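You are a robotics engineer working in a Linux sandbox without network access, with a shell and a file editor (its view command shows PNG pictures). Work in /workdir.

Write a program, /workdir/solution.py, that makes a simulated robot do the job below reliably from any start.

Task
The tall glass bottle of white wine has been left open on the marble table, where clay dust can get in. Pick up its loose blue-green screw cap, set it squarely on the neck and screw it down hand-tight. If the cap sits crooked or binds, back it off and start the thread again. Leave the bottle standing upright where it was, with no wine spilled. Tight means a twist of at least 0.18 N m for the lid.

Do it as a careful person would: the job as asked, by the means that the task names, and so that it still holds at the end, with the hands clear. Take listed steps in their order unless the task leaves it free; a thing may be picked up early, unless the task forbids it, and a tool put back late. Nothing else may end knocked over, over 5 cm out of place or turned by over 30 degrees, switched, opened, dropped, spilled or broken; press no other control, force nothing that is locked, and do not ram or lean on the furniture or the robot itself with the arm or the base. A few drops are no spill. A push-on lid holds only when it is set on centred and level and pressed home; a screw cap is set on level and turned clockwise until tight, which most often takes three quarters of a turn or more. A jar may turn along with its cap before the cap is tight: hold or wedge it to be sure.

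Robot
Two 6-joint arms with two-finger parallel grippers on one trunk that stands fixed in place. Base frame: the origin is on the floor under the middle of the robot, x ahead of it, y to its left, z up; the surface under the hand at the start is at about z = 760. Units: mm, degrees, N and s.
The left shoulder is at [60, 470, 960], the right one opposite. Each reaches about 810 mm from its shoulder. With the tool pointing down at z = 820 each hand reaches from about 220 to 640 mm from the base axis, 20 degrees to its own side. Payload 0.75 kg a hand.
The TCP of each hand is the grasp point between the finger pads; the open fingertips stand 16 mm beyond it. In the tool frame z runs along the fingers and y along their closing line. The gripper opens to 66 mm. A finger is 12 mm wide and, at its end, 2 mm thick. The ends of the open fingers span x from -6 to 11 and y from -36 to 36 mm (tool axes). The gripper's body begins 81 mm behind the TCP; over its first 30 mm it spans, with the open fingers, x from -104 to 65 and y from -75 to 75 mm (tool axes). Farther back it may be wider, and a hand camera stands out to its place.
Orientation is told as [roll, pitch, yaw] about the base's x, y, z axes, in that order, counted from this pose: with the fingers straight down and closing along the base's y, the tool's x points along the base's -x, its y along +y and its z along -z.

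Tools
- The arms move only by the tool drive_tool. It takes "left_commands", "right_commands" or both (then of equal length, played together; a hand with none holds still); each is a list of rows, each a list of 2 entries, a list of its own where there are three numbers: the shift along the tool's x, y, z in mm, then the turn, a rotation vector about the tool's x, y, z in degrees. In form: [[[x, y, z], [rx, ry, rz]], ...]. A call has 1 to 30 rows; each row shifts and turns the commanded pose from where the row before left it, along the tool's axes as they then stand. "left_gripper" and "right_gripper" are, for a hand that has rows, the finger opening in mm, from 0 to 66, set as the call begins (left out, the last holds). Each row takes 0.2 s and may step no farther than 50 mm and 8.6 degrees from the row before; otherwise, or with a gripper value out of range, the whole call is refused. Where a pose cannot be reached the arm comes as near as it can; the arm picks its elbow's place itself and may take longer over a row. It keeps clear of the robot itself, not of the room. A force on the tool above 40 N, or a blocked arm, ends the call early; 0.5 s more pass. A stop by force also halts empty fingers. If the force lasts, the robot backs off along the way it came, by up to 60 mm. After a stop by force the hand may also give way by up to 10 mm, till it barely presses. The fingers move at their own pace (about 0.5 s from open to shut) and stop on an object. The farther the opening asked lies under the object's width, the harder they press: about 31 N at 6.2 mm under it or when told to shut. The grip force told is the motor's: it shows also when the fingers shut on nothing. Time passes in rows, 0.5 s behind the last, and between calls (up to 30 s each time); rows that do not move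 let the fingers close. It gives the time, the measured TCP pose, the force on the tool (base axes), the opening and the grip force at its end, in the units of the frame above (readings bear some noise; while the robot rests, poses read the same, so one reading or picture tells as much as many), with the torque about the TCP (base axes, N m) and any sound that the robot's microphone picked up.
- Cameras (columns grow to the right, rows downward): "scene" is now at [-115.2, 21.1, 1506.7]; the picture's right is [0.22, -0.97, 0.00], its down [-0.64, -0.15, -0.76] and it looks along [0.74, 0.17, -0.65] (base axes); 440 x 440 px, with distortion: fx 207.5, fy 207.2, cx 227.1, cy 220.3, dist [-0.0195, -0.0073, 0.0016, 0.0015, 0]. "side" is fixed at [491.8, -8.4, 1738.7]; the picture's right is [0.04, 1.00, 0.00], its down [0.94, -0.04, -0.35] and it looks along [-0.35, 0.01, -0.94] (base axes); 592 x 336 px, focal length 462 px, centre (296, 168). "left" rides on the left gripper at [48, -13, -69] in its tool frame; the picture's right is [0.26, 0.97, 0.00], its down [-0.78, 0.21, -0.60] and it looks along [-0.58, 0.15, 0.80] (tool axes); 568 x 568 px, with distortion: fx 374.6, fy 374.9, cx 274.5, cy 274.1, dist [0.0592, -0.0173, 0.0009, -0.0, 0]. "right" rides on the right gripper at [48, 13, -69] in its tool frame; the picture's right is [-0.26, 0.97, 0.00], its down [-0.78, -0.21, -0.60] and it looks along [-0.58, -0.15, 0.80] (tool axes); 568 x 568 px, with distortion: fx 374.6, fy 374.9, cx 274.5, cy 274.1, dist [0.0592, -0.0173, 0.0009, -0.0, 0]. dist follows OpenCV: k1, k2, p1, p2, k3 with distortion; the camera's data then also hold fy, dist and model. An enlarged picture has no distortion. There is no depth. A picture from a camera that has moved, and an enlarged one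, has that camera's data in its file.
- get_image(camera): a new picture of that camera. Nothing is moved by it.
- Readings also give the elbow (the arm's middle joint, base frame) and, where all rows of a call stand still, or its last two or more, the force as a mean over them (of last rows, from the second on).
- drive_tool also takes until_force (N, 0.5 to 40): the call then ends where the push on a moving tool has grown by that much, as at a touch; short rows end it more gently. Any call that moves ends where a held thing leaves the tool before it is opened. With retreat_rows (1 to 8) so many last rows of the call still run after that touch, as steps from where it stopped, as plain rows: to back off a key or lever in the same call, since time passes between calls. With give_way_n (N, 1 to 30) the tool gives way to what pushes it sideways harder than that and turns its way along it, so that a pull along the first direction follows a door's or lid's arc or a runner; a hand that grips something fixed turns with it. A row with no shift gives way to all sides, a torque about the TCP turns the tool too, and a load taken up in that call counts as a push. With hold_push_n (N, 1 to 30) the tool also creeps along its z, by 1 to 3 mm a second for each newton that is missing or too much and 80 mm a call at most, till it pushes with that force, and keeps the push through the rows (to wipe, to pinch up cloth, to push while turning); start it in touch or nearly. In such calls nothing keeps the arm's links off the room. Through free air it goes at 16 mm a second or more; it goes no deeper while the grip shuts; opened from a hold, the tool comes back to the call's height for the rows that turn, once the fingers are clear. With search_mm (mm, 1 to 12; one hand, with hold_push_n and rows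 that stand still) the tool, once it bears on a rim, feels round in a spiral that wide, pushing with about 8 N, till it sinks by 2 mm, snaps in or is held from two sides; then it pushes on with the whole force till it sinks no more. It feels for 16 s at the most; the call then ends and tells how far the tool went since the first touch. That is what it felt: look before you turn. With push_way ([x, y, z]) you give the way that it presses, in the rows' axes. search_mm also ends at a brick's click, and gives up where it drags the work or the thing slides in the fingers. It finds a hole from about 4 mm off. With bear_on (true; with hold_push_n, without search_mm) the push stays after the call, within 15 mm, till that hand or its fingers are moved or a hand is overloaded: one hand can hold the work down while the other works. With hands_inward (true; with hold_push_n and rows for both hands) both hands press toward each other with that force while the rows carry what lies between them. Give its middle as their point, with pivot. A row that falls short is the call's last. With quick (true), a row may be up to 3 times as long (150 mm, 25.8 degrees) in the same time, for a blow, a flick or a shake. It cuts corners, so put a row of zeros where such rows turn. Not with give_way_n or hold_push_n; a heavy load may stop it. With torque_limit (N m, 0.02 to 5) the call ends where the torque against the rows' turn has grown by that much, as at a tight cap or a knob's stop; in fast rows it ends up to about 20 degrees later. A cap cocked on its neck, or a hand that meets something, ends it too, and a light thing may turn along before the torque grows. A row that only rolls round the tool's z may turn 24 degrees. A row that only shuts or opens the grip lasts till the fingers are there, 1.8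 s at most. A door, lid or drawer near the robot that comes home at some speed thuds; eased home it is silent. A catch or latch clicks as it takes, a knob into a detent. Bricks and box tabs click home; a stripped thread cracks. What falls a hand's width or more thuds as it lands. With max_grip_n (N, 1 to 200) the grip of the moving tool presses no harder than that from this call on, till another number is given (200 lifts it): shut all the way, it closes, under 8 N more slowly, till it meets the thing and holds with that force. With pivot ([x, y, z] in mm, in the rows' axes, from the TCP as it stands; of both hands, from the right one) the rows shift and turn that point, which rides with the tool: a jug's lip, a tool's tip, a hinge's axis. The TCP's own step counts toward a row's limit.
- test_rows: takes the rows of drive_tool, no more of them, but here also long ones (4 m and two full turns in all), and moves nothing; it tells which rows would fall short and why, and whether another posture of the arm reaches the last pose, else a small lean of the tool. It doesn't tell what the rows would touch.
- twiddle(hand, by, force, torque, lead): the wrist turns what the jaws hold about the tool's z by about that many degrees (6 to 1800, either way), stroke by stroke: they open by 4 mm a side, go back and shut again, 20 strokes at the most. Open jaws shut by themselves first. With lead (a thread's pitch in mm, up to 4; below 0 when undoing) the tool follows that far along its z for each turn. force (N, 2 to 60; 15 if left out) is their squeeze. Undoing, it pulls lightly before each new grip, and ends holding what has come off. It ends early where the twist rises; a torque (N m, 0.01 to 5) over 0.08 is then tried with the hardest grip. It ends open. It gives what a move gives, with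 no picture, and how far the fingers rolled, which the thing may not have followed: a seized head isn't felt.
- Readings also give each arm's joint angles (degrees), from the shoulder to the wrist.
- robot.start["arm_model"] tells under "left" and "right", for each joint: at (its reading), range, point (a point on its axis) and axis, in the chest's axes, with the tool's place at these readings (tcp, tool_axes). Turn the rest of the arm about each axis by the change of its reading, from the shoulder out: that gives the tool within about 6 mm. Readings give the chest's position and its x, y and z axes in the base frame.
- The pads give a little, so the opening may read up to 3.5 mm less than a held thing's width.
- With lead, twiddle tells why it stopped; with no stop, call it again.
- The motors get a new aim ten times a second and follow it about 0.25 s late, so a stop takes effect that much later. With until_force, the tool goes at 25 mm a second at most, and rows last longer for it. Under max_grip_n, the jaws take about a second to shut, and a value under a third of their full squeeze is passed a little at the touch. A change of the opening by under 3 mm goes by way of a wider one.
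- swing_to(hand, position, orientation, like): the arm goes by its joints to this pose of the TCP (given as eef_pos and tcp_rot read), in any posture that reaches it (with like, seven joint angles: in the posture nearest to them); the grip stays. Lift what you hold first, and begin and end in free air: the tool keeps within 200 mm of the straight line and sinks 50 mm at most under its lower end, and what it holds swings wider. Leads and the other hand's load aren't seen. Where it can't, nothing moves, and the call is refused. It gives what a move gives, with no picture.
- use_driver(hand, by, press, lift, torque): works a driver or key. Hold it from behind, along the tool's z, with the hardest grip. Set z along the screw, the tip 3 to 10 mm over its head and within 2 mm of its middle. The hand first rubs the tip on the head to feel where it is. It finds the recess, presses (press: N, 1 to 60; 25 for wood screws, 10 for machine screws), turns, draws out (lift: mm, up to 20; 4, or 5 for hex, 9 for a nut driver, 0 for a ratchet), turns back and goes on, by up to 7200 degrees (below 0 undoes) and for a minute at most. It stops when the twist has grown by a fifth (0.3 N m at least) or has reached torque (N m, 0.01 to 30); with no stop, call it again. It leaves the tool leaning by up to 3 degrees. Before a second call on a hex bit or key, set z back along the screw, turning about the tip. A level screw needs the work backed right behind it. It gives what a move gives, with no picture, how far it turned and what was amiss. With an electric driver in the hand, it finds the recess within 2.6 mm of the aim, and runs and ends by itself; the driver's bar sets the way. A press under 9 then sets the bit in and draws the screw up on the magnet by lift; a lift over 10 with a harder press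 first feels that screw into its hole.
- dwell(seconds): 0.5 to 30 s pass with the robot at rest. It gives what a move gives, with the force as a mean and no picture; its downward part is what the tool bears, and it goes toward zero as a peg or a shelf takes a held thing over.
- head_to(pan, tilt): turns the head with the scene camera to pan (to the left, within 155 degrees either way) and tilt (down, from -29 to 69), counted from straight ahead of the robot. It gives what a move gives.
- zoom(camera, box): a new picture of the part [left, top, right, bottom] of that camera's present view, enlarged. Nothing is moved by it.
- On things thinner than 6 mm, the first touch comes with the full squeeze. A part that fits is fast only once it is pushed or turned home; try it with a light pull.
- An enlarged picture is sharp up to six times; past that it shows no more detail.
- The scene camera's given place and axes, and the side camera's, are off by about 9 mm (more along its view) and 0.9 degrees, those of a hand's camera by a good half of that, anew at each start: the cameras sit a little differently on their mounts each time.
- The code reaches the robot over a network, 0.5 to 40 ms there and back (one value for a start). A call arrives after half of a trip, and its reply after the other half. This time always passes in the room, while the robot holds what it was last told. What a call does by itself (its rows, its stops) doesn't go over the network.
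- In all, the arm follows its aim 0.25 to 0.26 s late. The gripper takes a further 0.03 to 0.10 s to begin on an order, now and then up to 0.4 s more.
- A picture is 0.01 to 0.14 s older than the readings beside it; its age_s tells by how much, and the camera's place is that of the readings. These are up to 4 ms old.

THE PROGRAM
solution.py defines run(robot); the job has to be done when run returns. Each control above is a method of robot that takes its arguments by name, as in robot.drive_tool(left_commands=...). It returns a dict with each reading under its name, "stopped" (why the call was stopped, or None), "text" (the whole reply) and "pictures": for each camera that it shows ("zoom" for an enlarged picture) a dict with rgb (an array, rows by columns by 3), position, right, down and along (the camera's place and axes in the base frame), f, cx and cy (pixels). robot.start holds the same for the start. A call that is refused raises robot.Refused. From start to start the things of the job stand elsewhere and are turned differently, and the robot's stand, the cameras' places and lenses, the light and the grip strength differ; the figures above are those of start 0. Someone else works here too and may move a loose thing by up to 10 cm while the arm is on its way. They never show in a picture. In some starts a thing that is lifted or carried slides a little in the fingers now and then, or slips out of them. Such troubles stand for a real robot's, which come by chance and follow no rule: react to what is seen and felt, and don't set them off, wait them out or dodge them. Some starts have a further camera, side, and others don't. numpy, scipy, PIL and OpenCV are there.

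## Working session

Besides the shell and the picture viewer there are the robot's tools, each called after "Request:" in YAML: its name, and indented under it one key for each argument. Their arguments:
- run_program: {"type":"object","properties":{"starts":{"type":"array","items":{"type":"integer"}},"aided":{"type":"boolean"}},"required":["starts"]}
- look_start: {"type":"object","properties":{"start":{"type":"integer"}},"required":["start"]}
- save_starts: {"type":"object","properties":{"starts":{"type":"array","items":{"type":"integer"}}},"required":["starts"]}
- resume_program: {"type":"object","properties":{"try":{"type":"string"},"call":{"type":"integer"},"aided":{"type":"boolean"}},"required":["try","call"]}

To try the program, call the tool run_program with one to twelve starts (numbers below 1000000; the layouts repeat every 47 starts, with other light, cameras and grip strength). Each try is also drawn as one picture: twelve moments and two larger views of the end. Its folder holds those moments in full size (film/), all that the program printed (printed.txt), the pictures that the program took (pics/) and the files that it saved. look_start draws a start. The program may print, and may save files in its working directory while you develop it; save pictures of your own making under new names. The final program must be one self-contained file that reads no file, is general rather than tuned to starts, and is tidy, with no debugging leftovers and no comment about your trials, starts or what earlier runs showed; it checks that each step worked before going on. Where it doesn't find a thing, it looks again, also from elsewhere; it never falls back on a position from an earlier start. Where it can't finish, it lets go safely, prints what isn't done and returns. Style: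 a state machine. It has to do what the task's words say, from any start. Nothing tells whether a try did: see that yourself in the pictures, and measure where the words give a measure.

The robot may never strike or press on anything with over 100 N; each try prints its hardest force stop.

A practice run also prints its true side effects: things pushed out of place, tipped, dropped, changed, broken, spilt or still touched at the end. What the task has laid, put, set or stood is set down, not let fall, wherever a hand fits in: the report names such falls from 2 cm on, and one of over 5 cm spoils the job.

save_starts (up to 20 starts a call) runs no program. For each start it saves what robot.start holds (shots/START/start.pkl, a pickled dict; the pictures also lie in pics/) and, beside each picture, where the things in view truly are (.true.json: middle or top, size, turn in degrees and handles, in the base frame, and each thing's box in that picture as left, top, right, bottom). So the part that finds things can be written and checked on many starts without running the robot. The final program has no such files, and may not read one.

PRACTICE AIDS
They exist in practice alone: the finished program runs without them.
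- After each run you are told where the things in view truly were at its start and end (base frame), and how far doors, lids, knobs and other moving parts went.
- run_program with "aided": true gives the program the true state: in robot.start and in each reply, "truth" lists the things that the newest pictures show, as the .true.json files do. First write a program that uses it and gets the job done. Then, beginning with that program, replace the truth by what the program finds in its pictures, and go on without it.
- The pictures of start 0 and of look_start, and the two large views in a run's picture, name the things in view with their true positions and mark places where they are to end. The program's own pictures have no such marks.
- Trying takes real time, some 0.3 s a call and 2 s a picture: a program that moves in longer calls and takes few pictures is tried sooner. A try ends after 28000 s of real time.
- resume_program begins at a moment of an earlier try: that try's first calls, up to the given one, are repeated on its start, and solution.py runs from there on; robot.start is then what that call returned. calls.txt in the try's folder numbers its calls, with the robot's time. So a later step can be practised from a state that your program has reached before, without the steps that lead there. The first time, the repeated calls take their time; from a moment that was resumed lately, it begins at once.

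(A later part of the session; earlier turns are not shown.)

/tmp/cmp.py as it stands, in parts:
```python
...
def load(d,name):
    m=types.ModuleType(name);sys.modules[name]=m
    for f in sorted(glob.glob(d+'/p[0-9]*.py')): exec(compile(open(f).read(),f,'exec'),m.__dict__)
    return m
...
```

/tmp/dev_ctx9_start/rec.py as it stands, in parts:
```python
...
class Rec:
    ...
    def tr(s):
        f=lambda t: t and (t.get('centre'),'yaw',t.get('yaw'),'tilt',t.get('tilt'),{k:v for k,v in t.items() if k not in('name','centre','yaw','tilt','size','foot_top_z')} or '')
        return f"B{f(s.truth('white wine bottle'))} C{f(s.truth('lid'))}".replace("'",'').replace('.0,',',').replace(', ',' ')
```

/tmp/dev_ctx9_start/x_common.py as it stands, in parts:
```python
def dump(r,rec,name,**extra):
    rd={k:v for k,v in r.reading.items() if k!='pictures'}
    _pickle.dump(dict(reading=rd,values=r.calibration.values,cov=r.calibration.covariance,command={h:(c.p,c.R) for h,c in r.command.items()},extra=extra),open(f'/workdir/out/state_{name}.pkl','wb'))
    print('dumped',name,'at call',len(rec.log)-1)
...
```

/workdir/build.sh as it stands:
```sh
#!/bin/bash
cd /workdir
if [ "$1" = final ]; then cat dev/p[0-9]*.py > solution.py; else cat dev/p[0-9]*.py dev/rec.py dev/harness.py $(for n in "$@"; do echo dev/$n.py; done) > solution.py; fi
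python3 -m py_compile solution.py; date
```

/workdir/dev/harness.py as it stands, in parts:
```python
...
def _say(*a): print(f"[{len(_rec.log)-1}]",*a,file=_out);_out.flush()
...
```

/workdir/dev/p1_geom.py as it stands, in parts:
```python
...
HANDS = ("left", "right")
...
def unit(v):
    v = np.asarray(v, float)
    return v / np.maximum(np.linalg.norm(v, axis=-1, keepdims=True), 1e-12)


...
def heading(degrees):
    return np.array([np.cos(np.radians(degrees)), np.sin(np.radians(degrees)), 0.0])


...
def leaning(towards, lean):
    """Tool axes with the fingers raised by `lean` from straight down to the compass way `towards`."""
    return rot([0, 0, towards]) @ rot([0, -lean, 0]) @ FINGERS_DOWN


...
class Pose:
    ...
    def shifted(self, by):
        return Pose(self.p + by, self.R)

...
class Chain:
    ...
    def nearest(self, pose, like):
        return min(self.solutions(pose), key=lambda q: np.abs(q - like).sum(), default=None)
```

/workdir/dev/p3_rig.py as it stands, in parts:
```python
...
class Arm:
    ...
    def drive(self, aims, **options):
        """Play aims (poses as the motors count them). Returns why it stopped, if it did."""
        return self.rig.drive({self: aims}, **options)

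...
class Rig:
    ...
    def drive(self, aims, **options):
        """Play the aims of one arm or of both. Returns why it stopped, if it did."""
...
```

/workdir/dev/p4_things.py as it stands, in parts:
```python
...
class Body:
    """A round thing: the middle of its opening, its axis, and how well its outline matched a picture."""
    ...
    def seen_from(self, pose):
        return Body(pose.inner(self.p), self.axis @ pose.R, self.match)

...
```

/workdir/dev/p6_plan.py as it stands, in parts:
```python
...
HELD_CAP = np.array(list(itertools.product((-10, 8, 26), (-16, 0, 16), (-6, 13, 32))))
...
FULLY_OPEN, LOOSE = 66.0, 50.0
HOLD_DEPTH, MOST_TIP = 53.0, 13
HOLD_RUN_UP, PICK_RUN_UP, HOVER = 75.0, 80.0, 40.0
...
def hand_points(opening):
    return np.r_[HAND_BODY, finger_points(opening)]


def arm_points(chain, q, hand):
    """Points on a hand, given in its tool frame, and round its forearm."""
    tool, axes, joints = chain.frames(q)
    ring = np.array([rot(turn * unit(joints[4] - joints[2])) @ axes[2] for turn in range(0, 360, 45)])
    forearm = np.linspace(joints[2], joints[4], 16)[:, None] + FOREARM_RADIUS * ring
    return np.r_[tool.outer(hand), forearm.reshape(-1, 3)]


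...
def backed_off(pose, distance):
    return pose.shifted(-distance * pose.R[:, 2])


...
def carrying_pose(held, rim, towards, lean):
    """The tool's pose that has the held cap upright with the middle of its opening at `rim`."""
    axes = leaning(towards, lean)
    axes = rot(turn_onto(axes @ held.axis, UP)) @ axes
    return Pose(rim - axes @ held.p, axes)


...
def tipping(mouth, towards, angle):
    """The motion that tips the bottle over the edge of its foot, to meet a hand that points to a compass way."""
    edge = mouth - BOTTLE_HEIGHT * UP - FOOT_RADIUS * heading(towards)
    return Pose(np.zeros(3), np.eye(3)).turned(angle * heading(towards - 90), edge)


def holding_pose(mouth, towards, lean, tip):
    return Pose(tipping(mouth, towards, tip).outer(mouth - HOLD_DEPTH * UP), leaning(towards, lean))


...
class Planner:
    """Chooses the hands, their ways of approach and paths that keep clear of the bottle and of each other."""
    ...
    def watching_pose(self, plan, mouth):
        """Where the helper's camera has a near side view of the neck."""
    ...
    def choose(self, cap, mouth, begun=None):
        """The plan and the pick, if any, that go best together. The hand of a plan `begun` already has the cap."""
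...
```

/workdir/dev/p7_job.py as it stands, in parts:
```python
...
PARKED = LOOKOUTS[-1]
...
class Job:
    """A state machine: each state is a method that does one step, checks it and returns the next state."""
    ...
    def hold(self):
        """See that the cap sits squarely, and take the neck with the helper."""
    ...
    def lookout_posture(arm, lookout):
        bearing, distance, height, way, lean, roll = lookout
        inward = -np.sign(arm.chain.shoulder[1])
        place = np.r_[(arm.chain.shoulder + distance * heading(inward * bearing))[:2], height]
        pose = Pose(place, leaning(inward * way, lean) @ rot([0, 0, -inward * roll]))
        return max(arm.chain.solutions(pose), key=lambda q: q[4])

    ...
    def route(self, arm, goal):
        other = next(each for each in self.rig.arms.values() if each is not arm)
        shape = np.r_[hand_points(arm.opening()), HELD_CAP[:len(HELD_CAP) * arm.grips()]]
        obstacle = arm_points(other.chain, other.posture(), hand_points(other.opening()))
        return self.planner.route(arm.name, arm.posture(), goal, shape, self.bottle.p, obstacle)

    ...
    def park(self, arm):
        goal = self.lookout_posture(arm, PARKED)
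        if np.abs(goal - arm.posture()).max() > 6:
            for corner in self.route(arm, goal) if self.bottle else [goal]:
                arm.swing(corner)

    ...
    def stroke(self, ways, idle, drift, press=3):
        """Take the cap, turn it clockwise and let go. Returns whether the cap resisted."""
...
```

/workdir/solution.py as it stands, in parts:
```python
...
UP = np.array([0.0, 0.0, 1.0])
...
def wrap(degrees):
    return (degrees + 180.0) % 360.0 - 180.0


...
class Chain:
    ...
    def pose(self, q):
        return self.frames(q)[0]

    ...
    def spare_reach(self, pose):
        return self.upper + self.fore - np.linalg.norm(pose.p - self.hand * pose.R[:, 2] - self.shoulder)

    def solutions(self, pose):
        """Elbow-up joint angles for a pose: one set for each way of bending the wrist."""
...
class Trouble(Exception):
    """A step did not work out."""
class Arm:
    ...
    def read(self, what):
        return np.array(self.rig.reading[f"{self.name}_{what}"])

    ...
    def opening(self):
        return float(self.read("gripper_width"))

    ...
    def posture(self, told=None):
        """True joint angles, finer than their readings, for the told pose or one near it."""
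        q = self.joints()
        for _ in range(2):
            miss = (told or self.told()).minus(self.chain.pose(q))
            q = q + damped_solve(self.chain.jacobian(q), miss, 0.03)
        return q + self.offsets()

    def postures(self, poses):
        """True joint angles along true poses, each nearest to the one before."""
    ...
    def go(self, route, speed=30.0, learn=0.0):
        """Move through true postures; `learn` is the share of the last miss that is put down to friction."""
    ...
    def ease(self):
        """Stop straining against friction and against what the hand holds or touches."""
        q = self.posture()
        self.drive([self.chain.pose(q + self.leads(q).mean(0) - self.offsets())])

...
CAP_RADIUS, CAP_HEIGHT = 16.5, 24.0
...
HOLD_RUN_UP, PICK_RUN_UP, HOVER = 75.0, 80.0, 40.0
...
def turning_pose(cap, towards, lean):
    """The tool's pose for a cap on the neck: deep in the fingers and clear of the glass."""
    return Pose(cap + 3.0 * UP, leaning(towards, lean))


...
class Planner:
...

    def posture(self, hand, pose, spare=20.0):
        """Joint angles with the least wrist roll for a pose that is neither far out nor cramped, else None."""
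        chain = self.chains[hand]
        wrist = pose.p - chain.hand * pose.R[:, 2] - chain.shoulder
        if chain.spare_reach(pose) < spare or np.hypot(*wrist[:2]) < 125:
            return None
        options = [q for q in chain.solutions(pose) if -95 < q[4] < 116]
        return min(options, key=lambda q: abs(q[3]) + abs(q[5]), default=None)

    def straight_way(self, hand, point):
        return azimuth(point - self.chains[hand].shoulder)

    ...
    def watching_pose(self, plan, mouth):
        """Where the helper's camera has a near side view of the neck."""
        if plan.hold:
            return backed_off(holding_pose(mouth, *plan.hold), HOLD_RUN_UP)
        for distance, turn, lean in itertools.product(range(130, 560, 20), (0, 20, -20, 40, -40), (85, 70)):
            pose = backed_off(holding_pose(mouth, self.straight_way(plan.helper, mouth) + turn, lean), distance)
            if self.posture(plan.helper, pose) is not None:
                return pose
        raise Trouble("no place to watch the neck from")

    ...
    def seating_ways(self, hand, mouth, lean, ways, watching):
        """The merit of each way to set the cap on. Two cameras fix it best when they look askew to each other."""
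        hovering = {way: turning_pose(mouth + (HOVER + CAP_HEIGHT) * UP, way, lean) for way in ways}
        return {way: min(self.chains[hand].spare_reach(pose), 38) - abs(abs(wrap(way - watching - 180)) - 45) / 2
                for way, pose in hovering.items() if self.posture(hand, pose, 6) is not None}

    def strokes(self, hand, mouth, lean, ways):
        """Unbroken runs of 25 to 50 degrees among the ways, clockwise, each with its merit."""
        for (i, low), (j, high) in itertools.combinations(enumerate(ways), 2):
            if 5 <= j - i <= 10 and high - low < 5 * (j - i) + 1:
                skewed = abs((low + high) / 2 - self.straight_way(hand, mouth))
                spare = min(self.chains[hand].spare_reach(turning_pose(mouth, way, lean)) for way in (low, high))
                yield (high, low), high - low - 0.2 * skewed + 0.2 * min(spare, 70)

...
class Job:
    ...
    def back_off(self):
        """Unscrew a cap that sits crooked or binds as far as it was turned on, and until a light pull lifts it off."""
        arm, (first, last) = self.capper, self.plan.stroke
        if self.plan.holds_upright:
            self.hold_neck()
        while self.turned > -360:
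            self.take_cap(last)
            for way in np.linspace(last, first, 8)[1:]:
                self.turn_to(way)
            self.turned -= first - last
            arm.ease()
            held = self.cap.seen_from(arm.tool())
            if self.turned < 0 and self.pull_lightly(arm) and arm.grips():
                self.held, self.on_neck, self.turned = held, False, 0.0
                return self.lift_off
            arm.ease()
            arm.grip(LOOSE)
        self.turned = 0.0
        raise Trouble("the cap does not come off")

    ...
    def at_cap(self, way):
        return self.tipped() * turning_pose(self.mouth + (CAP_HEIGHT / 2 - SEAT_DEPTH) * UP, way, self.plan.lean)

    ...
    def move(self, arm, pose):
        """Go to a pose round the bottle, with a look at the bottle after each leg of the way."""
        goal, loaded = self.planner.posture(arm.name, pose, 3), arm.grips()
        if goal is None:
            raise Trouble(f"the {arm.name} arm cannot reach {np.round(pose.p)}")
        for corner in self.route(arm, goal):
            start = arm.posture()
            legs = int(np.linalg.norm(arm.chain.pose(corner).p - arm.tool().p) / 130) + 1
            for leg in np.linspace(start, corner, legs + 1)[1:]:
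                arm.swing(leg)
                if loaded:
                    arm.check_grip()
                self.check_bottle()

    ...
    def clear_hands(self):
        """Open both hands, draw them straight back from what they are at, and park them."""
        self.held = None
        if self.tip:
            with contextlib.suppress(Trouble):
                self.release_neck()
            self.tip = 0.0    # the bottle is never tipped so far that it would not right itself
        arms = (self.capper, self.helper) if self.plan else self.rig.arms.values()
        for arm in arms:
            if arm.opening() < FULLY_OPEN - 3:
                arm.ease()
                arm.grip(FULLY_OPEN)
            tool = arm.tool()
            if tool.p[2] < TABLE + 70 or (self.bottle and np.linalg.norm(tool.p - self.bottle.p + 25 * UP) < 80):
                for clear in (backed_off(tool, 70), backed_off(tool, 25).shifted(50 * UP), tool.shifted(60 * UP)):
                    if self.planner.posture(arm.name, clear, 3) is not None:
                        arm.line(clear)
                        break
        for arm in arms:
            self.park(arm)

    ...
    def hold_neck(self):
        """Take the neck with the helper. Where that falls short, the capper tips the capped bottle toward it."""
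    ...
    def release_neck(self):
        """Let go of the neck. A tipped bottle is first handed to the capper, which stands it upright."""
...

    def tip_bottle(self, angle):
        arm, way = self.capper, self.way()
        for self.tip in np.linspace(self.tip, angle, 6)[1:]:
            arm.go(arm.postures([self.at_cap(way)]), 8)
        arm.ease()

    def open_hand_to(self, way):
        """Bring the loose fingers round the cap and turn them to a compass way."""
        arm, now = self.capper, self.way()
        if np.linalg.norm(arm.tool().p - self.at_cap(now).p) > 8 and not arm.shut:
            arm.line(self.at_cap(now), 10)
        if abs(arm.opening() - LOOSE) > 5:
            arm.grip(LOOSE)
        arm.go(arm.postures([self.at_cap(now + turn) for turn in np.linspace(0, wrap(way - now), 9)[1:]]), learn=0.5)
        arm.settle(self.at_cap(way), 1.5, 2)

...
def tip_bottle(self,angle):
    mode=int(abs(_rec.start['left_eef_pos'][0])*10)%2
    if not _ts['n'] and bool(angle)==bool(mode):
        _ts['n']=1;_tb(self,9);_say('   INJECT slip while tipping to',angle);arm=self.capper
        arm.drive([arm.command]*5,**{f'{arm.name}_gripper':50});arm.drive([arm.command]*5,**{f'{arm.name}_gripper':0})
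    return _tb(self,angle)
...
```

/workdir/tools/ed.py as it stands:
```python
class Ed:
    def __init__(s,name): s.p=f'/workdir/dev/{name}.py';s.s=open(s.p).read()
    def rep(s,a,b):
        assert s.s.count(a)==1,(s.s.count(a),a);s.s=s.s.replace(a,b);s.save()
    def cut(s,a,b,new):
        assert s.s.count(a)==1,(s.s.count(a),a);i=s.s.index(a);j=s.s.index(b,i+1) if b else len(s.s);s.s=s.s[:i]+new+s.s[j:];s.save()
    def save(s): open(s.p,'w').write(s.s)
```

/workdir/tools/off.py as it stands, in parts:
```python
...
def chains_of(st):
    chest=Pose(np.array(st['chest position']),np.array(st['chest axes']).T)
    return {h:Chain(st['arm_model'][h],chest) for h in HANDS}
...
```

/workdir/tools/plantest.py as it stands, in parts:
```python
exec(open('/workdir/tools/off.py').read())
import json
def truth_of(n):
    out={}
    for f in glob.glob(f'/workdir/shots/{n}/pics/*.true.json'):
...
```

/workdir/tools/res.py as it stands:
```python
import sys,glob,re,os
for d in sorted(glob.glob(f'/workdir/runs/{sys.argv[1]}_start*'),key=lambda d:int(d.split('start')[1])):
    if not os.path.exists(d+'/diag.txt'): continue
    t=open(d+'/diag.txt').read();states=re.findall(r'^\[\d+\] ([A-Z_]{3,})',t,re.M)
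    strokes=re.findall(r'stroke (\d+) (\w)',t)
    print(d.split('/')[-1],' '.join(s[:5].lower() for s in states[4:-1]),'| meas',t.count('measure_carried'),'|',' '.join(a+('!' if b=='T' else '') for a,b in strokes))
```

```bash
cd /workdir && grep -n "posture(.*, [0-9]*)" dev/p[67]*.py | cut -c1-170 && python3 - <<'E'
exec(open('tools/ed.py').read())
p=Ed('p6_plan')
p.cut('    def posture(self, hand, pose, spare=20.0):','    def straight_way','''    def posture(self, hand, pose, spare=20.0):
        """Joint angles with the least wrist roll for a pose that is neither far out nor cramped, else None.
        Plans keep some `spare` reach and wide margins; the moves that carry them out may use these up."""
        chain, (nearest, most_bend) = self.chains[hand], (125, 116) if spare else (95, 123)
        wrist = pose.p - chain.hand * pose.R[:, 2] - chain.shoulder
        if chain.spare_reach(pose) < max(spare, 2) or np.hypot(*wrist[:2]) < nearest:
            return None
        options = [q for q in chain.solutions(pose) if -95 < q[4] < most_bend]
        return min(options, key=lambda q: abs(q[3]) + abs(q[5]), default=None)

''')
p.rep('self.straight_way(plan.helper, mouth) + turn, lean), distance)','self.straight_way(plan.helper, mouth) + turn, lean, 0), distance)')
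p.cut('''        hovering = {way: turning_pose''','    def strokes(','''        merits = {}
        for way in ways:
            hovering = turning_pose(mouth + (HOVER + CAP_HEIGHT) * UP, way, lean)
            if self.posture(hand, hovering, 6) is not None:
                drawback = abs(abs(wrap(way - watching - 180)) - 45) / 2
                drawback += 8 * sum(old.capper == hand and abs(old.seating - way) < 8 for old in self.failed[1:])
                merits[way] = min(self.chains[hand].spare_reach(hovering), 38) - drawback
        return merits

''')
j=Ed('p7_job')
j.rep('self.planner.posture(arm.name, pose, 3)','self.planner.posture(arm.name, pose, 0)')
j.rep('self.planner.posture(arm.name, clear, 3)','self.planner.posture(arm.name, clear, 0)')
j.cut('    def tip_bottle(self, angle):','    def open_hand_to','''    def tip_bottle(self, angle):
        arm, way, width = self.capper, self.way(), self.capper.opening()
        for self.tip in np.linspace(self.tip, angle, 6)[1:]:
            arm.go(arm.postures([self.at_cap(way)]), 8)
            if abs(arm.opening() - width) > 3:
                self.tip = 0.0
                raise Trouble("the bottle has slipped in the fingers")
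        arm.ease()

''')
j.rep('''        if self.plan.holds_upright:
            self.hold_neck()
        while self.turned > -360:''','''        if self.plan.holds_upright or self.turned > 2 * (first - last):
            self.hold_neck()
        while self.turned > -200:''')
j.rep('''            self.turned -= first - last
            arm.ease()
''','''            self.turned -= first - last
            arm.ease()
            if self.tip:
                self.release_neck()
''')
E
cat > /tmp/sig.py <<'E'
import ast,collections
t=ast.parse(open('/workdir/solution.py').read())
funcs=collections.defaultdict(list);meths=collections.defaultdict(list)
def sig(f,skip):
    a=f.args;n=len(a.args)-skip;return (n-len(a.defaults),99 if a.vararg else n,[x.arg for x in a.args[skip:]],bool(a.kwarg))
inclass=set()
for c in ast.walk(t):
    if isinstance(c,ast.ClassDef):
        for f in c.body:
            if isinstance(f,ast.FunctionDef):
                inclass.add(f);st=any(getattr(d,'id','')=='staticmethod' for d in f.decorator_list);meths[f.name].append(sig(f,0 if st else 1))
                if f.name=='__init__': funcs[c.name].append(sig(f,1))
        fields=[x for x in c.body if isinstance(x,ast.AnnAssign)]
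        if fields: funcs[c.name].append((sum(x.value is None for x in fields),len(fields),[x.target.id for x in fields],False))
for f in ast.walk(t):
    if isinstance(f,ast.FunctionDef) and f not in inclass: funcs[f.name].append(sig(f,0))
for c in ast.walk(t):
    if not isinstance(c,ast.Call): continue
    if isinstance(c.func,ast.Name): name,S=c.func.id,funcs.get(c.func.id)
    elif isinstance(c.func,ast.Attribute): name,S=c.func.attr,(None if getattr(c.func.value,'id','') in('np','cv2') else meths.get(c.func.attr))
    else: continue
    if not S: continue
    if any(isinstance(a,ast.Starred) for a in c.args): print('star',c.lineno,ast.unparse(c)[:90],[s[2] for s in S]);continue
    n=len(c.args)+len([k for k in c.keywords if k.arg])
    if not any(lo<=n and (n<=hi or kw) for lo,hi,_,kw in S): print('BAD',c.lineno,ast.unparse(c)[:100],S)
E
./build.sh final; python3 /tmp/sig.py
```

```text
dev/p6_plan.py:129:                if all(self.posture(hand, backed_off(pose, d), 15) is not None for d in (0, HOLD_RUN_UP)):
dev/p6_plan.py:159:            if gaps.min() > 8 and gaps[:len(HAND_BODY)].min() > 20 and self.posture(hand, pose, 8) is not None:
dev/p6_plan.py:166:                for way, pose in hovering.items() if self.posture(hand, pose, 6) is not None}
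dev/p6_plan.py:229:            if all(self.posture(hand, station, 12) is not None for station in stations):
dev/p7_job.py:57:            rig.drive({arm: arm.aims([self.lookout_posture(arm, lookout)], 35)[0] for arm in rig.arms.values()})
dev/p7_job.py:447:        goal, loaded = self.planner.posture(arm.name, pose, 3), arm.grips()
dev/p7_job.py:480:                    if self.planner.posture(arm.name, clear, 3) is not None:
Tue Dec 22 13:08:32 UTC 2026
star 1341 self.search_views(*self.rig.arms.values()) [[]]
star 1841 holding_pose(cap.p + SEAT_DEPTH * UP, *hold) [['mouth', 'towards', 'lean', 'tip']]
star 1485 self.stroke(*rehearsal) [['ways', 'idle', 'drift', 'press']]
star 1498 self.stroke(*rehearsal, press) [['ways', 'idle', 'drift', 'press']]
star 1093 holding_pose(mouth, *hold) [['mouth', 'towards', 'lean', 'tip']]
star 1104 holding_pose(mouth, *plan.hold) [['mouth', 'towards', 'lean', 'tip']]
star 1839 holding_pose(self.neck.p, *hold) [['mouth', 'towards', 'lean', 'tip']]
star 1120 holding_pose(mouth, *hold) [['mouth', 'towards', 'lean', 'tip']]
star 1187 self.pick(*plan.grasp, cap, mouth) [['hand', 'lean', 'cap', 'mouth'], []]
star 1824 self.planner.pick(*grasp, place, self.bottle.p) [['hand', 'lean', 'cap', 'mouth'], []]
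```

```bash
cd /workdir && cat > /tmp/stress.py <<'E'
exec(open('/workdir/tools/plantest.py').read().split("if __name__")[0])
from multiprocessing import Pool
class Stub: pass
def one(args):
    n,seed,far=args;rng=np.random.default_rng(seed)
    st=pickle.load(open(f'/workdir/shots/{n}/start.pkl','rb'));ch=chains_of(st);T=truth_of(n)
    B=np.r_[T['white wine bottle']['centre'][:2],1056.];C=np.array(T['lid']['centre']) if 'lid' in T else np.array([370,-70,772.])
    if far:
        while True:
            d=rng.uniform(30,100)*heading(rng.uniform(0,360));b,c=(B+d,C) if seed%2 else (B,C+d)
            if np.hypot(*(b-c)[:2])>62 and b[0]<520: B,C=b,c;break
    Bs=B+rng.normal(0,(7,5,6));Bt=Bs+rng.normal(0,(4,3,5));Bn=Bs+rng.normal(0,(4,3,5));C=C+rng.normal(0,(4,4,2))
    P=Planner(ch);step='choose'
    try:
        plan,pose=P.choose(C,Bs)
        if pose is None: return n,seed,B,C,'relay'
        cp,hp=plan.capper,plan.helper;park={}
        for h in HANDS: a=Stub();a.chain=ch[h];park[h]=Job.lookout_posture(a,PARKED)
        def move(h,q,pose,oq,shape):
            g=P.posture(h,pose,0)
            if g is None: raise Trouble('unreachable')
            o=[x for x in HANDS if x!=h][0];P.route(h,q,g,shape,Bs,arm_points(ch[o],oq,hand_points(32 if o==cp else 66)));return g
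        def along(h,q,poses):
            for p in poses:
                g=ch[h].nearest(p,q)
                if g is None: raise Trouble('unreachable')
                if np.abs(g-q).max()>75: raise Trouble('jump')
                q=g
            return q
        step='approach';q=move(cp,park[cp],backed_off(pose,80),park[hp],hand_points(66))
        step='pick';q=along(cp,q,[backed_off(pose,d) for d in(60,40,20,0)]+[pose.shifted(25*UP),backed_off(pose,80).shifted(15*UP)])
        held=Body(C-12*UP+rng.normal(0,1.5,3),unit(UP+rng.normal(0,.03,3))).seen_from(pose)
        step='carry';q=move(cp,q,carrying_pose(Body(held.p,leaning(0,plan.lean)[2]),Bs+40*UP,plan.seating,plan.lean),park[hp],np.r_[hand_points(32),HELD_CAP])
        step='watch';qh=move(hp,park[hp],P.watching_pose(plan,Bs),q,hand_points(66))
        step='seat';q=along(cp,q,[carrying_pose(held,Bt+z*UP,plan.seating,plan.lean) for z in(19,8,-17,-28)])
        step='drawback';at=carrying_pose(held,Bt-17*UP,plan.seating,plan.lean);q=along(cp,q,[backed_off(at,25)])
        tip=tipping(Bt,plan.hold[0],plan.hold[2]) if plan.hold else Pose(np.zeros(3),np.eye(3))
        step='stroke'
        for t in (Pose(np.zeros(3),np.eye(3)),tip): q=along(cp,q,[t*turning_pose(Bt-5.2*UP,w,plan.lean) for w in np.r_[np.linspace(plan.seating,plan.stroke[0],5),np.linspace(*plan.stroke,8),np.linspace(plan.stroke[1],plan.seating,5)]])
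        step='drawback2';along(cp,q,[backed_off(turning_pose(Bt-5.2*UP,w,plan.lean),25) for w in np.linspace(plan.seating,plan.stroke[0],4)]+[backed_off(turning_pose(Bt-5.2*UP,w,plan.lean),25) for w in np.linspace(*plan.stroke,6)])
        if plan.hold: step='hold';qh=along(hp,qh,[backed_off(holding_pose(Bn,*plan.hold),d) for d in(50,28,0,40,75)])
        return n,seed,B,C,'ok' if plan.hold else 'nohold'
    except Trouble as e: return n,seed,B,C,f'{step}: {e}'
if __name__=='__main__':
    far=int(sys.argv[1]);k=int(sys.argv[2])
    jobs=[(n,n*100+s,far) for n in range(47) for s in range(k*(4 if n==5 else 1))]
    with Pool(2) as p: R=p.map(one,jobs,4)
    print(Counter(r[4] for r in R))
    for r in R:
        if r[4]!='ok': print(r[0],r[1],r[2][:2].round(),r[3][:2].round(),r[4])
E
export OMP_NUM_THREADS=1 OPENBLAS_NUM_THREADS=1; time timeout 570 python3 /tmp/stress.py 0 4
```

```text
Counter({'ok': 200})
real	2m3.839s
user	4m2.744s
sys	0m0.376s
```

```bash
cd /workdir && export OMP_NUM_THREADS=1 OPENBLAS_NUM_THREADS=1; time timeout 570 python3 /tmp/stress.py 1 12
```

```text
Counter({'ok': 585, 'nohold': 12, 'relay': 2, 'choose: no hand reaches the neck': 1})
5 503 [243. 403.] [310. 209.] nohold
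5 507 [246. 393.] [308. 212.] nohold
5 508 [242. 344.] [334. 302.] relay
5 511 [151. 375.] [317. 209.] choose: no hand reaches the neck
5 512 [242. 344.] [350. 194.] nohold
5 513 [236. 400.] [308. 211.] nohold
5 515 [305. 387.] [306. 215.] nohold
5 517 [177. 399.] [312. 207.] nohold
5 519 [283. 348.] [310. 211.] nohold
5 521 [236. 429.] [314. 210.] nohold
5 525 [322. 361.] [316. 213.] nohold
5 528 [242. 344.] [302. 303.] relay
5 529 [215. 372.] [319. 216.] nohold
5 535 [248. 443.] [308. 214.] nohold
5 541 [181. 398.] [307. 211.] nohold
real	6m10.451s
user	12m8.297s
sys	0m1.033s
```

```bash
cd /workdir && cat > dev/cover.py <<'E'

import sys as _sys,json as _json
_seen=set();_run0=run
def run(robot):
    m=_sys.monitoring;m.use_tool_id(1,'cov');me=run.__code__.co_filename
    def line(code,n):
        if code.co_filename==me: _seen.add(n)
        return m.DISABLE
    m.register_callback(1,m.events.LINE,line);m.set_events(1,m.events.LINE)
    try: _run0(robot)
    finally: _json.dump(sorted(_seen),open('cov.json','w'))
E
cat > dev/tipmore.py <<'E'

_tm={'n':0};_tb2=Job.tip_bottle
def tip_bottle(self,angle):
    if not _tm['n']:
        _tm['n']=1;arm=self.capper;k=round(float(_rec.start['left_eef_pos'][0]),1);most=_MOST.get(k,16)
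        _tb2(self,most);_say('   INJECT release at',most,k,_rec.tr())
        arm.drive([arm.command]*8,**{f'{arm.name}_gripper':66});_say('   INJECT after',_rec.tr())
        arm.drive([arm.command]*12,**{f'{arm.name}_gripper':0});_say('   INJECT after',_rec.tr())
        self.tip=0.0;raise Trouble('injected')
    return _tb2(self,angle)
Job.tip_bottle=tip_bottle
E
python3 - <<'E'
import pickle
M={}
for run,a in (('040_start99',15),('039_start146',16.5),('028_start193',18)):
    L=pickle.load(open(f'/workdir/runs/{run}/log.pkl','rb'));M[round(float(L[0][2]['left_eef_pos'][0]),1)]=a
open('/workdir/dev/tipmore.py','a').write(f'_MOST={M}\n');print(M)
E
./build.sh binds tipmore cover
```

```text
{318.7: 15, 302.1: 16.5, 323.0: 18}
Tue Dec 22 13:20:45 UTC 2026
```

Request:
run_program:
  starts: [99,146,193]
  aided: true

```text
start 99: the program ran to its end; ended at 618 s after 659 calls; force stops 0; side effects: none; picture: runs/041_start99/film.png
truly, at the start (base frame, mm): white wine bottle middle [242.0, 344.0, 908.0], turned 106.0 degrees; glaze jar lid middle [361.0, 460.0, 844.0], turned -45.0 degrees; stirring stick middle [466.0, 353.0, 853.0], turned -132.0 degrees; glaze brush middle [454.0, 354.0, 854.0], turned -129.0 degrees; glaze jar middle [361.0, 460.0, 804.0], turned -45.0 degrees; brush beaker middle [474.0, 375.0, 808.0], turned -135.0 degrees; round paintbrush middle [389.0, 623.0, 827.0], turned -140.0 degrees; round-end wooden modelling tool middle [399.0, 627.0, 832.0], turned -114.0 degrees; wedge-end wooden modelling tool middle [406.0, 638.0, 837.0], turned -138.0 degrees; pointed wooden modelling tool middle [358.0, 661.0, 842.0], turned -108.0 degrees; slant-end wooden modelling tool middle [383.0, 673.0, 847.0],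 turned -105.0 degrees; pointed wooden modelling tool middle [369.0, 664.0, 833.0], turned -128.0 degrees; lid middle [311.0, 212.0, 772.0], turned -135.0 degrees; bisque tile middle [233.0, 544.0, 764.0], turned -131.0 degrees; mop paintbrush middle [298.0, 692.0, 829.0], turned -117.0 degrees; detail paintbrush middle [299.0, 711.0, 849.0], turned -80.0 degrees
truly, at the end (base frame, mm): white wine bottle middle [238.0, 344.0, 908.0], turned 111.0 degrees; lid middle [238.0, 344.0, 1047.0], turned -171.0 degrees; stirring stick middle [466.0, 353.0, 853.0], turned -132.0 degrees; glaze brush middle [454.0, 354.0, 854.0], turned -129.0 degrees; glaze jar lid middle [361.0, 460.0, 844.0], turned -45.0 degrees; brush beaker middle [474.0, 375.0, 808.0], turned -135.0 degrees; glaze jar middle [361.0, 460.0, 804.0], turned -45.0 degrees; banding wheel top middle [636.0, 226.0, 817.0], turned to 0.0 degrees (shut 0.0, open 360.0); round paintbrush middle [389.0, 623.0, 827.0], turned -140.0 degrees; banding wheel middle [636.0, 226.0, 781.0], turned -135.0 degrees; round-end wooden modelling tool middle [399.0, 627.0, 832.0], turned -114.0 degrees; tapered wooden rib middle [659.0, 365.0, 772.0], turned -118.0 degrees; wedge-end wooden modelling tool middle [406.0, 638.0, 837.0], turned -138.0 degrees; bamboo box middle [660.0, 371.0, 776.0], turned -123.0 degrees
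truly, parts that move: banding wheel top turns from 0 (shut) to 360 (open) degrees: 0 at the start, 0 to 0 on the way, 0 at the end; calliper wing nut turns from 0 (shut) to 180 (open) degrees: 0 at the start, 0 to 0 on the way, 0 at the end
hold: injected
the cap did not go down on the neck
done: the cap is screwed down tight and the bottle stands upright

start 146: the program ran to its end; ended at 443 s after 456 calls; force stops 0; side effects: none; picture: runs/041_start146/film.png
truly, at the start (base frame, mm): white wine bottle middle [242.0, 344.0, 908.0], turned 106.0 degrees; glaze jar lid middle [361.0, 460.0, 844.0], turned -45.0 degrees; stirring stick middle [466.0, 353.0, 853.0], turned -132.0 degrees; glaze brush middle [454.0, 354.0, 854.0], turned -129.0 degrees; glaze jar middle [361.0, 460.0, 804.0], turned -45.0 degrees; round paintbrush middle [389.0, 623.0, 827.0], turned -140.0 degrees; round-end wooden modelling tool middle [399.0, 627.0, 832.0], turned -114.0 degrees; wedge-end wooden modelling tool middle [406.0, 638.0, 837.0], turned -138.0 degrees; slant-end wooden modelling tool middle [383.0, 673.0, 847.0], turned -105.0 degrees; pointed wooden modelling tool middle [358.0, 661.0, 842.0], turned -108.0 degrees; pointed wooden modelling tool middle [369.0, 664.0, 833.0], turned -128.0 degrees; mop paintbrush middle [298.0, 692.0, 829.0], turned -117.0 degrees; round paintbrush middle [236.0, 705.0, 847.0], turned -103.0 degrees; detail paintbrush middle [299.0, 711.0, 849.0], turned -80.0 degrees; brush beaker middle [474.0, 375.0, 808.0], turned -135.0 degrees; flat paintbrush middle [300.0, 702.0, 834.0], turned -118.0 degrees
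truly, at the end (base frame, mm): white wine bottle middle [248.0, 339.0, 908.0], turned 88.0 degrees; lid middle [248.0, 339.0, 1048.0], turned -146.0 degrees; stirring stick middle [466.0, 353.0, 853.0], turned -132.0 degrees; glaze brush middle [454.0, 354.0, 854.0], turned -129.0 degrees; glaze jar lid middle [361.0, 460.0, 844.0], turned -45.0 degrees; brush beaker middle [474.0, 375.0, 808.0], turned -135.0 degrees; glaze jar middle [361.0, 460.0, 804.0], turned -45.0 degrees; banding wheel top middle [636.0, 226.0, 817.0], turned to 0.0 degrees (shut 0.0, open 360.0); round paintbrush middle [389.0, 623.0, 827.0], turned -140.0 degrees; round-end wooden modelling tool middle [399.0, 627.0, 832.0], turned -114.0 degrees; wedge-end wooden modelling tool middle [406.0, 638.0, 837.0], turned -138.0 degrees; banding wheel middle [636.0, 226.0, 781.0], turned -135.0 degrees; tapered wooden rib middle [659.0, 365.0, 772.0], turned -118.0 degrees; bamboo box middle [660.0, 371.0, 776.0], turned -123.0 degrees; rounded wooden rib middle [662.0, 369.0, 767.0], turned -127.0 degrees
truly, parts that move: banding wheel top turns from 0 (shut) to 360 (open) degrees: 0 at the start, 0 to 0 on the way, 0 at the end; calliper wing nut turns from 0 (shut) to 180 (open) degrees: 0 at the start, 0 to 0 on the way, 0 at the end
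hold: injected
back_off: the bottle has slipped in the fingers
done: the cap is screwed down tight and the bottle stands upright

start 193: the program ran to its end; ended at 378 s after 338 calls; force stops 0; side effects: none; picture: runs/041_start193/film.png
truly, at the start (base frame, mm): white wine bottle middle [242.0, 344.0, 908.0], turned 106.0 degrees; glaze jar lid middle [361.0, 460.0, 844.0], turned -45.0 degrees; stirring stick middle [466.0, 353.0, 853.0], turned -132.0 degrees; glaze brush middle [454.0, 354.0, 854.0], turned -129.0 degrees; glaze jar middle [361.0, 460.0, 804.0], turned -45.0 degrees; brush beaker middle [474.0, 375.0, 808.0], turned -135.0 degrees; lid middle [311.0, 212.0, 772.0], turned -135.0 degrees; round paintbrush middle [389.0, 623.0, 827.0], turned -140.0 degrees; round-end wooden modelling tool middle [399.0, 627.0, 832.0], turned -114.0 degrees; wedge-end wooden modelling tool middle [406.0, 638.0, 837.0], turned -138.0 degrees; pointed wooden modelling tool middle [358.0, 661.0, 842.0], turned -108.0 degrees; slant-end wooden modelling tool middle [383.0, 673.0, 847.0], turned -105.0 degrees; bisque tile middle [233.0, 544.0, 764.0], turned -131.0 degrees; pointed wooden modelling tool middle [369.0, 664.0, 833.0], turned -128.0 degrees
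truly, at the end (base frame, mm): white wine bottle middle [276.0, 366.0, 909.0], turned 87.0 degrees; lid middle [314.0, 398.0, 1040.0], turned -95.0 degrees; stirring stick middle [466.0, 353.0, 853.0], turned -132.0 degrees; glaze brush middle [454.0, 354.0, 854.0], turned -129.0 degrees; glaze jar lid middle [361.0, 460.0, 844.0], turned -45.0 degrees; brush beaker middle [474.0, 375.0, 808.0], turned -135.0 degrees; glaze jar middle [361.0, 460.0, 804.0], turned -45.0 degrees; banding wheel top middle [636.0, 226.0, 817.0], turned to 0.0 degrees (shut 0.0, open 360.0); round paintbrush middle [389.0, 623.0, 827.0], turned -140.0 degrees; round-end wooden modelling tool middle [399.0, 627.0, 832.0], turned -114.0 degrees; banding wheel middle [636.0, 226.0, 781.0], turned -135.0 degrees; wedge-end wooden modelling tool middle [406.0, 638.0, 837.0], turned -138.0 degrees; tapered wooden rib middle [659.0, 365.0, 772.0], turned -118.0 degrees; bamboo box middle [660.0, 371.0, 776.0], turned -123.0 degrees
truly, parts that move: banding wheel top turns from 0 (shut) to 360 (open) degrees: 0 at the start, 0 to 0 on the way, 0 at the end; calliper wing nut turns from 0 (shut) to 180 (open) degrees: 0 at the start, 0 to 0 on the way, 0 at the end
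hold: injected
come_to_cap: the cap on the neck is not where it was
come_to_cap: the cap on the neck is not where it was
come_to_cap: the cap on the neck is not where it was
come_to_cap: the cap on the neck is not where it was
come_to_cap: the cap on the neck is not where it was
come_to_cap: the cap on the neck is not where it was
come_to_cap: the cap on the neck is not where it was
come_to_cap: the cap on the neck is not where it was
come_to_cap: the cap on the neck is not where it was
come_to_cap: the cap on the neck is not where it was
come_to_cap: the cap on the neck is not where it was
not done: the cap is not screwed down tight
```

```bash
cd /workdir && python3 tools/res.py 041; grep "pull\|INJECT\|!!\| tip \|PLAN" runs/041_*/diag.txt | sed 's/runs.041_//;s/.diag.txt//' | cut -c1-190 | head -60
```

```text
041_start99 carry watch align seat hold run_d hold recov find come_ watch hold screw inspe back_ lift_ align seat lift_ align seat hold run_d hold screw inspe finis | meas 14 | 50 50 50 50 50 14! 14! 50 50 50 50 50 14! 14!
041_start146 carry watch align seat hold run_d hold recov find come_ watch hold screw inspe back_ recov find come_ watch hold screw inspe finis | meas 4 | 50 50 50 50 50 14! 14! 43! 29!
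041_start193 carry watch align seat hold run_d hold recov find come_ recov find come_ recov find come_ recov find come_ recov find come_ recov find come_ recov find come_ recov find come_ recov find come_ recov find come_ recov find come_ recov give_ | meas 4 | 50 50 50 50
start146:[28]    PLAN left 45 [ -68. -118.] [77. 99. 13.] 22 seat -68
start146:[44]    PLAN left 45 [ -68. -118.] [77. 99. 13.] 22 seat -68
start146:[195]    tip (16.5,) 31.6 B([231 299 910.0] yaw 104 tilt 17 ) C([221 260 1044.0] yaw -66 tilt 17 )
start146:[195]    INJECT release at 16.5 302.1 B([231 299 910.0] yaw 104 tilt 17 ) C([221 260 1044.0] yaw -66 tilt 17 )
start146:[196]    INJECT after B([242 341 908.0] yaw 105 tilt 1 ) C([243 339 1049.0] yaw -65 tilt 1 )
start146:[197]    INJECT after B([241 343 908.0] yaw 105 tilt 0 ) C([241 343 1048.0] yaw -65 tilt 0 )
start146:[197]   !! hold Trouble('injected')
start146:[205]    PLAN left 45 [ -69. -119.] [77. 98. 12.] 22 seat -69
start146:[238]    tip (12,) 31.7 B([234 311 911.0] yaw 105 tilt 12 ) C([226 282 1048.0] yaw -65 tilt 12 )
start146:[307]    tip (0,) 32.3 B([243 342 908.0] yaw 99 tilt 0 ) C([243 342 1048.0] yaw -134 tilt 0 )
start146:[310]    INJECT binds
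start146:[325]    tip (12,) 32.3 B([237 311 911.0] yaw 100 tilt 12 ) C([230 282 1047.0] yaw -134 tilt 12 )
start146:[348]   !! tip_bottle Trouble('the bottle has slipped in the fingers')
start146:[348]   !! back_off Trouble('the bottle has slipped in the fingers')
start146:[357]    PLAN left 45 [ -69. -119.] [77. 98. 12.] 15 seat -79
start146:[389]    tip (12,) 31.8 B([234 311 911.0] yaw 103 tilt 12 ) C([228 283 1048.0] yaw -101 tilt 12 )
start146:[447]    tip (0,) 31.7 B([246 340 908.0] yaw 88 tilt 1 ) C([244 342 1048.0] yaw -146 tilt 1 )
start193:[28]    PLAN left 45 [ -71. -121.] [78. 98. 11.] 22 seat -71
start193:[45]    PLAN left 45 [ -71. -121.] [78. 98. 11.] 22 seat -71
start193:[191]    tip (18,) 31.6 B([231 296 909.0] yaw 105 tilt 19 ) C([220 252 1042.0] yaw -68 tilt 19 )
start193:[191]    INJECT release at 18 323.0 B([231 296 909.0] yaw 105 tilt 19 ) C([220 252 1042.0] yaw -68 tilt 19 )
start193:[192]    INJECT after B([227 291 909.0] yaw 106 tilt 21 ) C([212 244 1040.0] yaw -67 tilt 21 )
start193:[193]    INJECT after B([230 290 909.0] yaw 105 tilt 21 ) C([219 242 1040.0] yaw -67 tilt 21 )
start193:[193]   !! hold Trouble('injected')
start193:[200]    PLAN left 45 [ -56. -106.] None -47 seat -61
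start193:[208]   !! come_to_cap Trouble('the cap on the neck is not where it was')
start193:[213]    PLAN left 45 [ -56. -106.] None -54 seat -71
start193:[221]   !! come_to_cap Trouble('the cap on the neck is not where it was')
start193:[226]    PLAN left 45 [ -56. -106.] None -61 seat -61
start193:[234]   !! come_to_cap Trouble('the cap on the neck is not where it was')
start193:[239]    PLAN left 45 [ -56. -106.] None -68 seat -81
start193:[247]   !! come_to_cap Trouble('the cap on the neck is not where it was')
start193:[252]    PLAN left 45 [ -56. -106.] None -75 seat -71
start193:[260]   !! come_to_cap Trouble('the cap on the neck is not where it was')
start193:[265]    PLAN left 45 [-48. -98.] None -81 seat -48
start193:[271]   !! come_to_cap Trouble('the cap on the neck is not where it was')
start193:[276]    PLAN left 45 [ -56. -106.] None -89 seat -91
start193:[284]   !! come_to_cap Trouble('the cap on the neck is not where it was')
start193:[289]    PLAN left 45 [ -56. -106.] None -96 seat -61
start193:[297]   !! come_to_cap Trouble('the cap on the neck is not where it was')
start193:[302]    PLAN left 45 [ -56. -106.] None -103 seat -81
start193:[310]   !! come_to_cap Trouble('the cap on the neck is not where it was')
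start193:[315]    PLAN left 45 [ -56. -106.] None -110 seat -101
start193:[323]   !! come_to_cap Trouble('the cap on the neck is not where it was')
start193:[328]    PLAN left 45 [ -56. -106.] None -117 seat -71
start193:[336]   !! come_to_cap Trouble('the cap on the neck is not where it was')
start99:[28]    PLAN left 45 [ -76. -126.] [78. 98. 11.] 21 seat -76
start99:[46]    PLAN left 45 [ -76. -126.] [78. 98. 11.] 21 seat -76
start99:[184]    tip (15,) 31.5 B([232 303 910.0] yaw 103 tilt 15 ) C([224 268 1046.0] yaw -72 tilt 15 )
start99:[184]    INJECT release at 15 318.7 B([232 303 910.0] yaw 103 tilt 15 ) C([224 268 1046.0] yaw -72 tilt 15 )
start99:[185]    INJECT after B([241 342 908.0] yaw 103 tilt 0 ) C([241 342 1048.0] yaw -72 tilt 0 )
start99:[186]    INJECT after B([241 342 908.0] yaw 103 tilt 0 ) C([241 342 1048.0] yaw -72 tilt 0 )
start99:[186]   !! hold Trouble('injected')
start99:[195]    PLAN left 45 [ -77. -127.] [78. 97. 10.] 21 seat -127
start99:[230]    tip (10,) 31.4 B([234 316 911.0] yaw 103 tilt 10 ) C([228 292 1049.0] yaw -72 tilt 10 )
start99:[295]    tip (0,) 31.9 B([240 341 908.0] yaw 103 tilt 0 ) C([240 342 1048.0] yaw -145 tilt 0 )
start99:[298]    INJECT binds
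start99:[313]    tip (10,) 31.7 B([234 316 911.0] yaw 103 tilt 10 ) C([229 293 1048.0] yaw -145 tilt 10 )
start99:[340]    tip (0,) 31.2 B([239 342 908.0] yaw 104 tilt 1 ) C([238 343 1048.0] yaw -101 tilt 1 )
start99:[421]    pull True 9.0 [ 1.1 -1.8 -9.3] B([239 344 908.0] yaw 114 tilt 0 ) C([238 345 1060.0] yaw 150 tilt 0 )
```

```bash
cd /workdir && cat > tools/cov.py <<'E'
import sys,glob,json,ast,dis,types
hit=set();allx={}
def lines(code):
    out={l for _,_,l in code.co_lines() if l}
    for c in code.co_consts:
        if isinstance(c,types.CodeType): out|=lines(c)
    return out
for f in [x for r in sys.argv[1:] for x in glob.glob(f'/workdir/runs/{r}_*/cov.json')]:
    src=open(f.replace('cov.json','solution.py')).read();S=src.split('\n');t=ast.parse(src);end=next(i for i,l in enumerate(S) if l.startswith('def run(robot)'))
    owner={}
    for fn in ast.walk(t):
        if isinstance(fn,ast.FunctionDef):
            for n in range(fn.body[0].lineno,fn.end_lineno+1): owner.setdefault(n,fn.name)
    key=lambda n:(owner.get(n),S[n-1].strip())
    allx={key(n):n for n in sorted(lines(compile(src,'s','exec'))) if n<end and n in owner};hit|={key(n) for n in json.load(open(f)) if n<end}
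for k,n in allx.items():
    if k not in hit and not k[1].startswith(('raise','"""')): print(n,k[0],'|',k[1][:110])
E
python3 tools/cov.py 041 | awk '{c[$2]++; if(c[$2]<=2)print}' | cut -c1-140; sed -i 's/HOLD_DEPTH, MOST_TIP = 53.0, 13/HOLD_DEPTH, MOST_TIP = 53.0, 15    # the bottle rights itself from a tip of up to about 17/' dev/p6_plan.py; grep -n "MOST_TIP =" dev/p6_plan.py
```

```text
202 solutions | return []
331 fit | return np.zeros(len(views), int)
495 swing | q = posture - self.offsets()
496 swing | aim = self.chain.pose(q)
603 drive | break
813 locate | return Body(guess.p, guess.axis)
865 offset_from_neck | return offset
1105 watching_pose | for distance, turn, lean in itertools.product(range(130, 560, 20), (0, 20, -20, 40, -40), (85, 70)):
1106 watching_pose | pose = backed_off(holding_pose(mouth, self.straight_way(plan.helper, mouth) + turn, lean, 0), distance)
1195 grasps | found = []
1196 grasps | for turn, lean in itertools.product(range(0, 360, 15), (-35, -20, 0, 20, 35, 45)):
1208 turning_over | takes = {hand: [axes for axes in self.grasps(hand, cap.middle, azimuth(cap.axis), mouth)
1209 turning_over | if not 0.1 < abs(axes[:, 1] @ cap.axis) < 0.99] for hand in HANDS}
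1253 route | for way in np.random.default_rng(0).normal(0, 1, (300, 7)):
1254 route | between = start + (goal - start) * np.clip(0.5 + 0.25 * way[6], 0.1, 0.9)
1334 survey | print("too few of the room's features agree between the pictures")
1335 survey | return self.survey
1345 find | continue
1354 find | "the cap is not to be seen" if not cap else "the cap lies too close among other things")
1361 approach | self.lead_with(plan.helper)
1362 approach | pose, _ = self.planner.pick(plan.helper, plan.lean, self.cap.middle, self.bottle.p)
1375 pick | return self.turn_over
1381 turn_over | self.clear_hands()
1382 turn_over | hand, take, put, place = self.planner.turning_over(self.cap, self.free_places, self.bottle.p)
1394 carry | return self.set_down
1416 pluck | arm = self.capper
1417 pluck | goal = turning_pose(self.cap.middle, self.way(), self.plan.lean)
1444 align | print("the cap has turned in the fingers")
1445 align | return self.set_down
1474 hold | print("the cap sits crooked")
1475 hold | return self.back_off
1489 run_down | print("the cap binds")
1490 run_down | return self.back_off
1511 inspect | print("the cap binds, or its thread has not caught")
1512 inspect | self.tight = False
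1535 back_off | self.turned = 0.0
1544 set_down | self.put_cap_down()
1545 set_down | return self.recover
1553 recover | self.lift_clear(HOVER)
1554 recover | self.park(self.helper)
1570 give_up | except self.failures as trouble:
1571 give_up | print(trouble)
1580 search_views | for pan in (35, -35, 0):
1581 search_views | rig.turn_head(pan, HEAD_TILT)
1618 check_bottle | bottle = self.find_bottle(self.rig.zoom("scene", WORK_AREA, 40)) or self.bottle
1620 check_bottle | self.bottle = bottle
1742 clear_hands | with contextlib.suppress(Trouble):
1743 clear_hands | self.release_neck()
1778 pull_lightly | return False
1810 put_on_table | arm, pose = self.capper, Pose(place - axes @ self.held.middle, axes)
1811 put_on_table | self.move(arm, pose.shifted(60 * UP))
1821 put_cap_down | self.lift_clear(HOVER)
1822 put_cap_down | self.park(self.helper)
1838 hold_neck | return
12:HOLD_DEPTH, MOST_TIP = 53.0, 15    # the bottle rights itself from a tip of up to about 17
```

```bash
cd /workdir && cat dev/flip.py dev/slip.py dev/moved.py | cut -c1-220; echo "Job.robot=property(lambda s:s.rig.robot)" >> dev/harness.py
```

```text
_lot=locate_on_table;_flip={'on':True}
def locate_on_table(view,guess,reach,height=None):
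    b=_lot(view,guess,reach,height)
    if reach==25:
        _say('     on table',round(b.match,2),b.middle.round(1),b.axis.round(2))
        if b.tilt>150: _flip['on']=False
        if _flip['on']: _say('   INJECT flip');b=b.turned_to(-b.axis)
    return b
MOST_VISITS=10
def _stop(self): _say('STOP',_rec.tr());self.put_cap_down();self.clear_hands()
Job.watch=_stop

_go=Arm.go;_slip={'n':0,'at':None}
def _go2(self,route,speed=30.0,learn=0.0):
    r=_go(self,route,speed,learn)
    if _slip['at'] is None: _slip['at']=1+int(abs(self.rig.robot.start['left_eef_pos'][0]*10))%5
    if self.grips() and self.opening()>29:
        _slip['n']+=1
        if _slip['n']==_slip['at']:
            _say('   INJECT slip at',self.tool().p.round())
            self.drive([self.command]*2,**{f'{self.name}_gripper':42});self.drive([self.command]*8,**{f'{self.name}_gripper':0})
    return r
Arm.go=_go2
MOST_VISITS=7
def _stop(self): _say('STOP',_rec.tr());self.put_cap_down();self.clear_hands()
Job.watch=_stop

_mv={'done':False}
def _inject(name,mode,what,by):
    f=getattr(Job,name)
    def g(self):
        m=_MODES.get(round(self.robot.truth('white wine bottle')['centre'][1]))
        if m==mode and not _mv['done']:
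            _mv['done']=True;_say('   INJECT',name,what,by)
            if what=='cap': self.cap=Body(self.cap.p+by,self.cap.axis)
            else:
                self.bottle=Body(self.bottle.p+by)
                if self.mouth is not None: self.mouth=self.mouth+by
                if self.neck is not None: self.neck=Body(self.neck.p+by)
        return f(self)
    g.__name__=name;setattr(Job,name,g)
_MODES={4:0,55:1,67:2,191:3,165:4,91:5}
_inject('approach',0,'cap',np.array([-40,-80,0.]))
_inject('approach',1,'cap',np.array([-25,-20,0.]))
_inject('approach',2,'bottle',np.array([40,70,0.]))
_inject('carry',3,'bottle',np.array([40,-70,0.]))
_inject('watch',4,'bottle',np.array([-20,-30,0.]))
_inject('align',5,'bottle',np.array([-30,-30,0.]))
```

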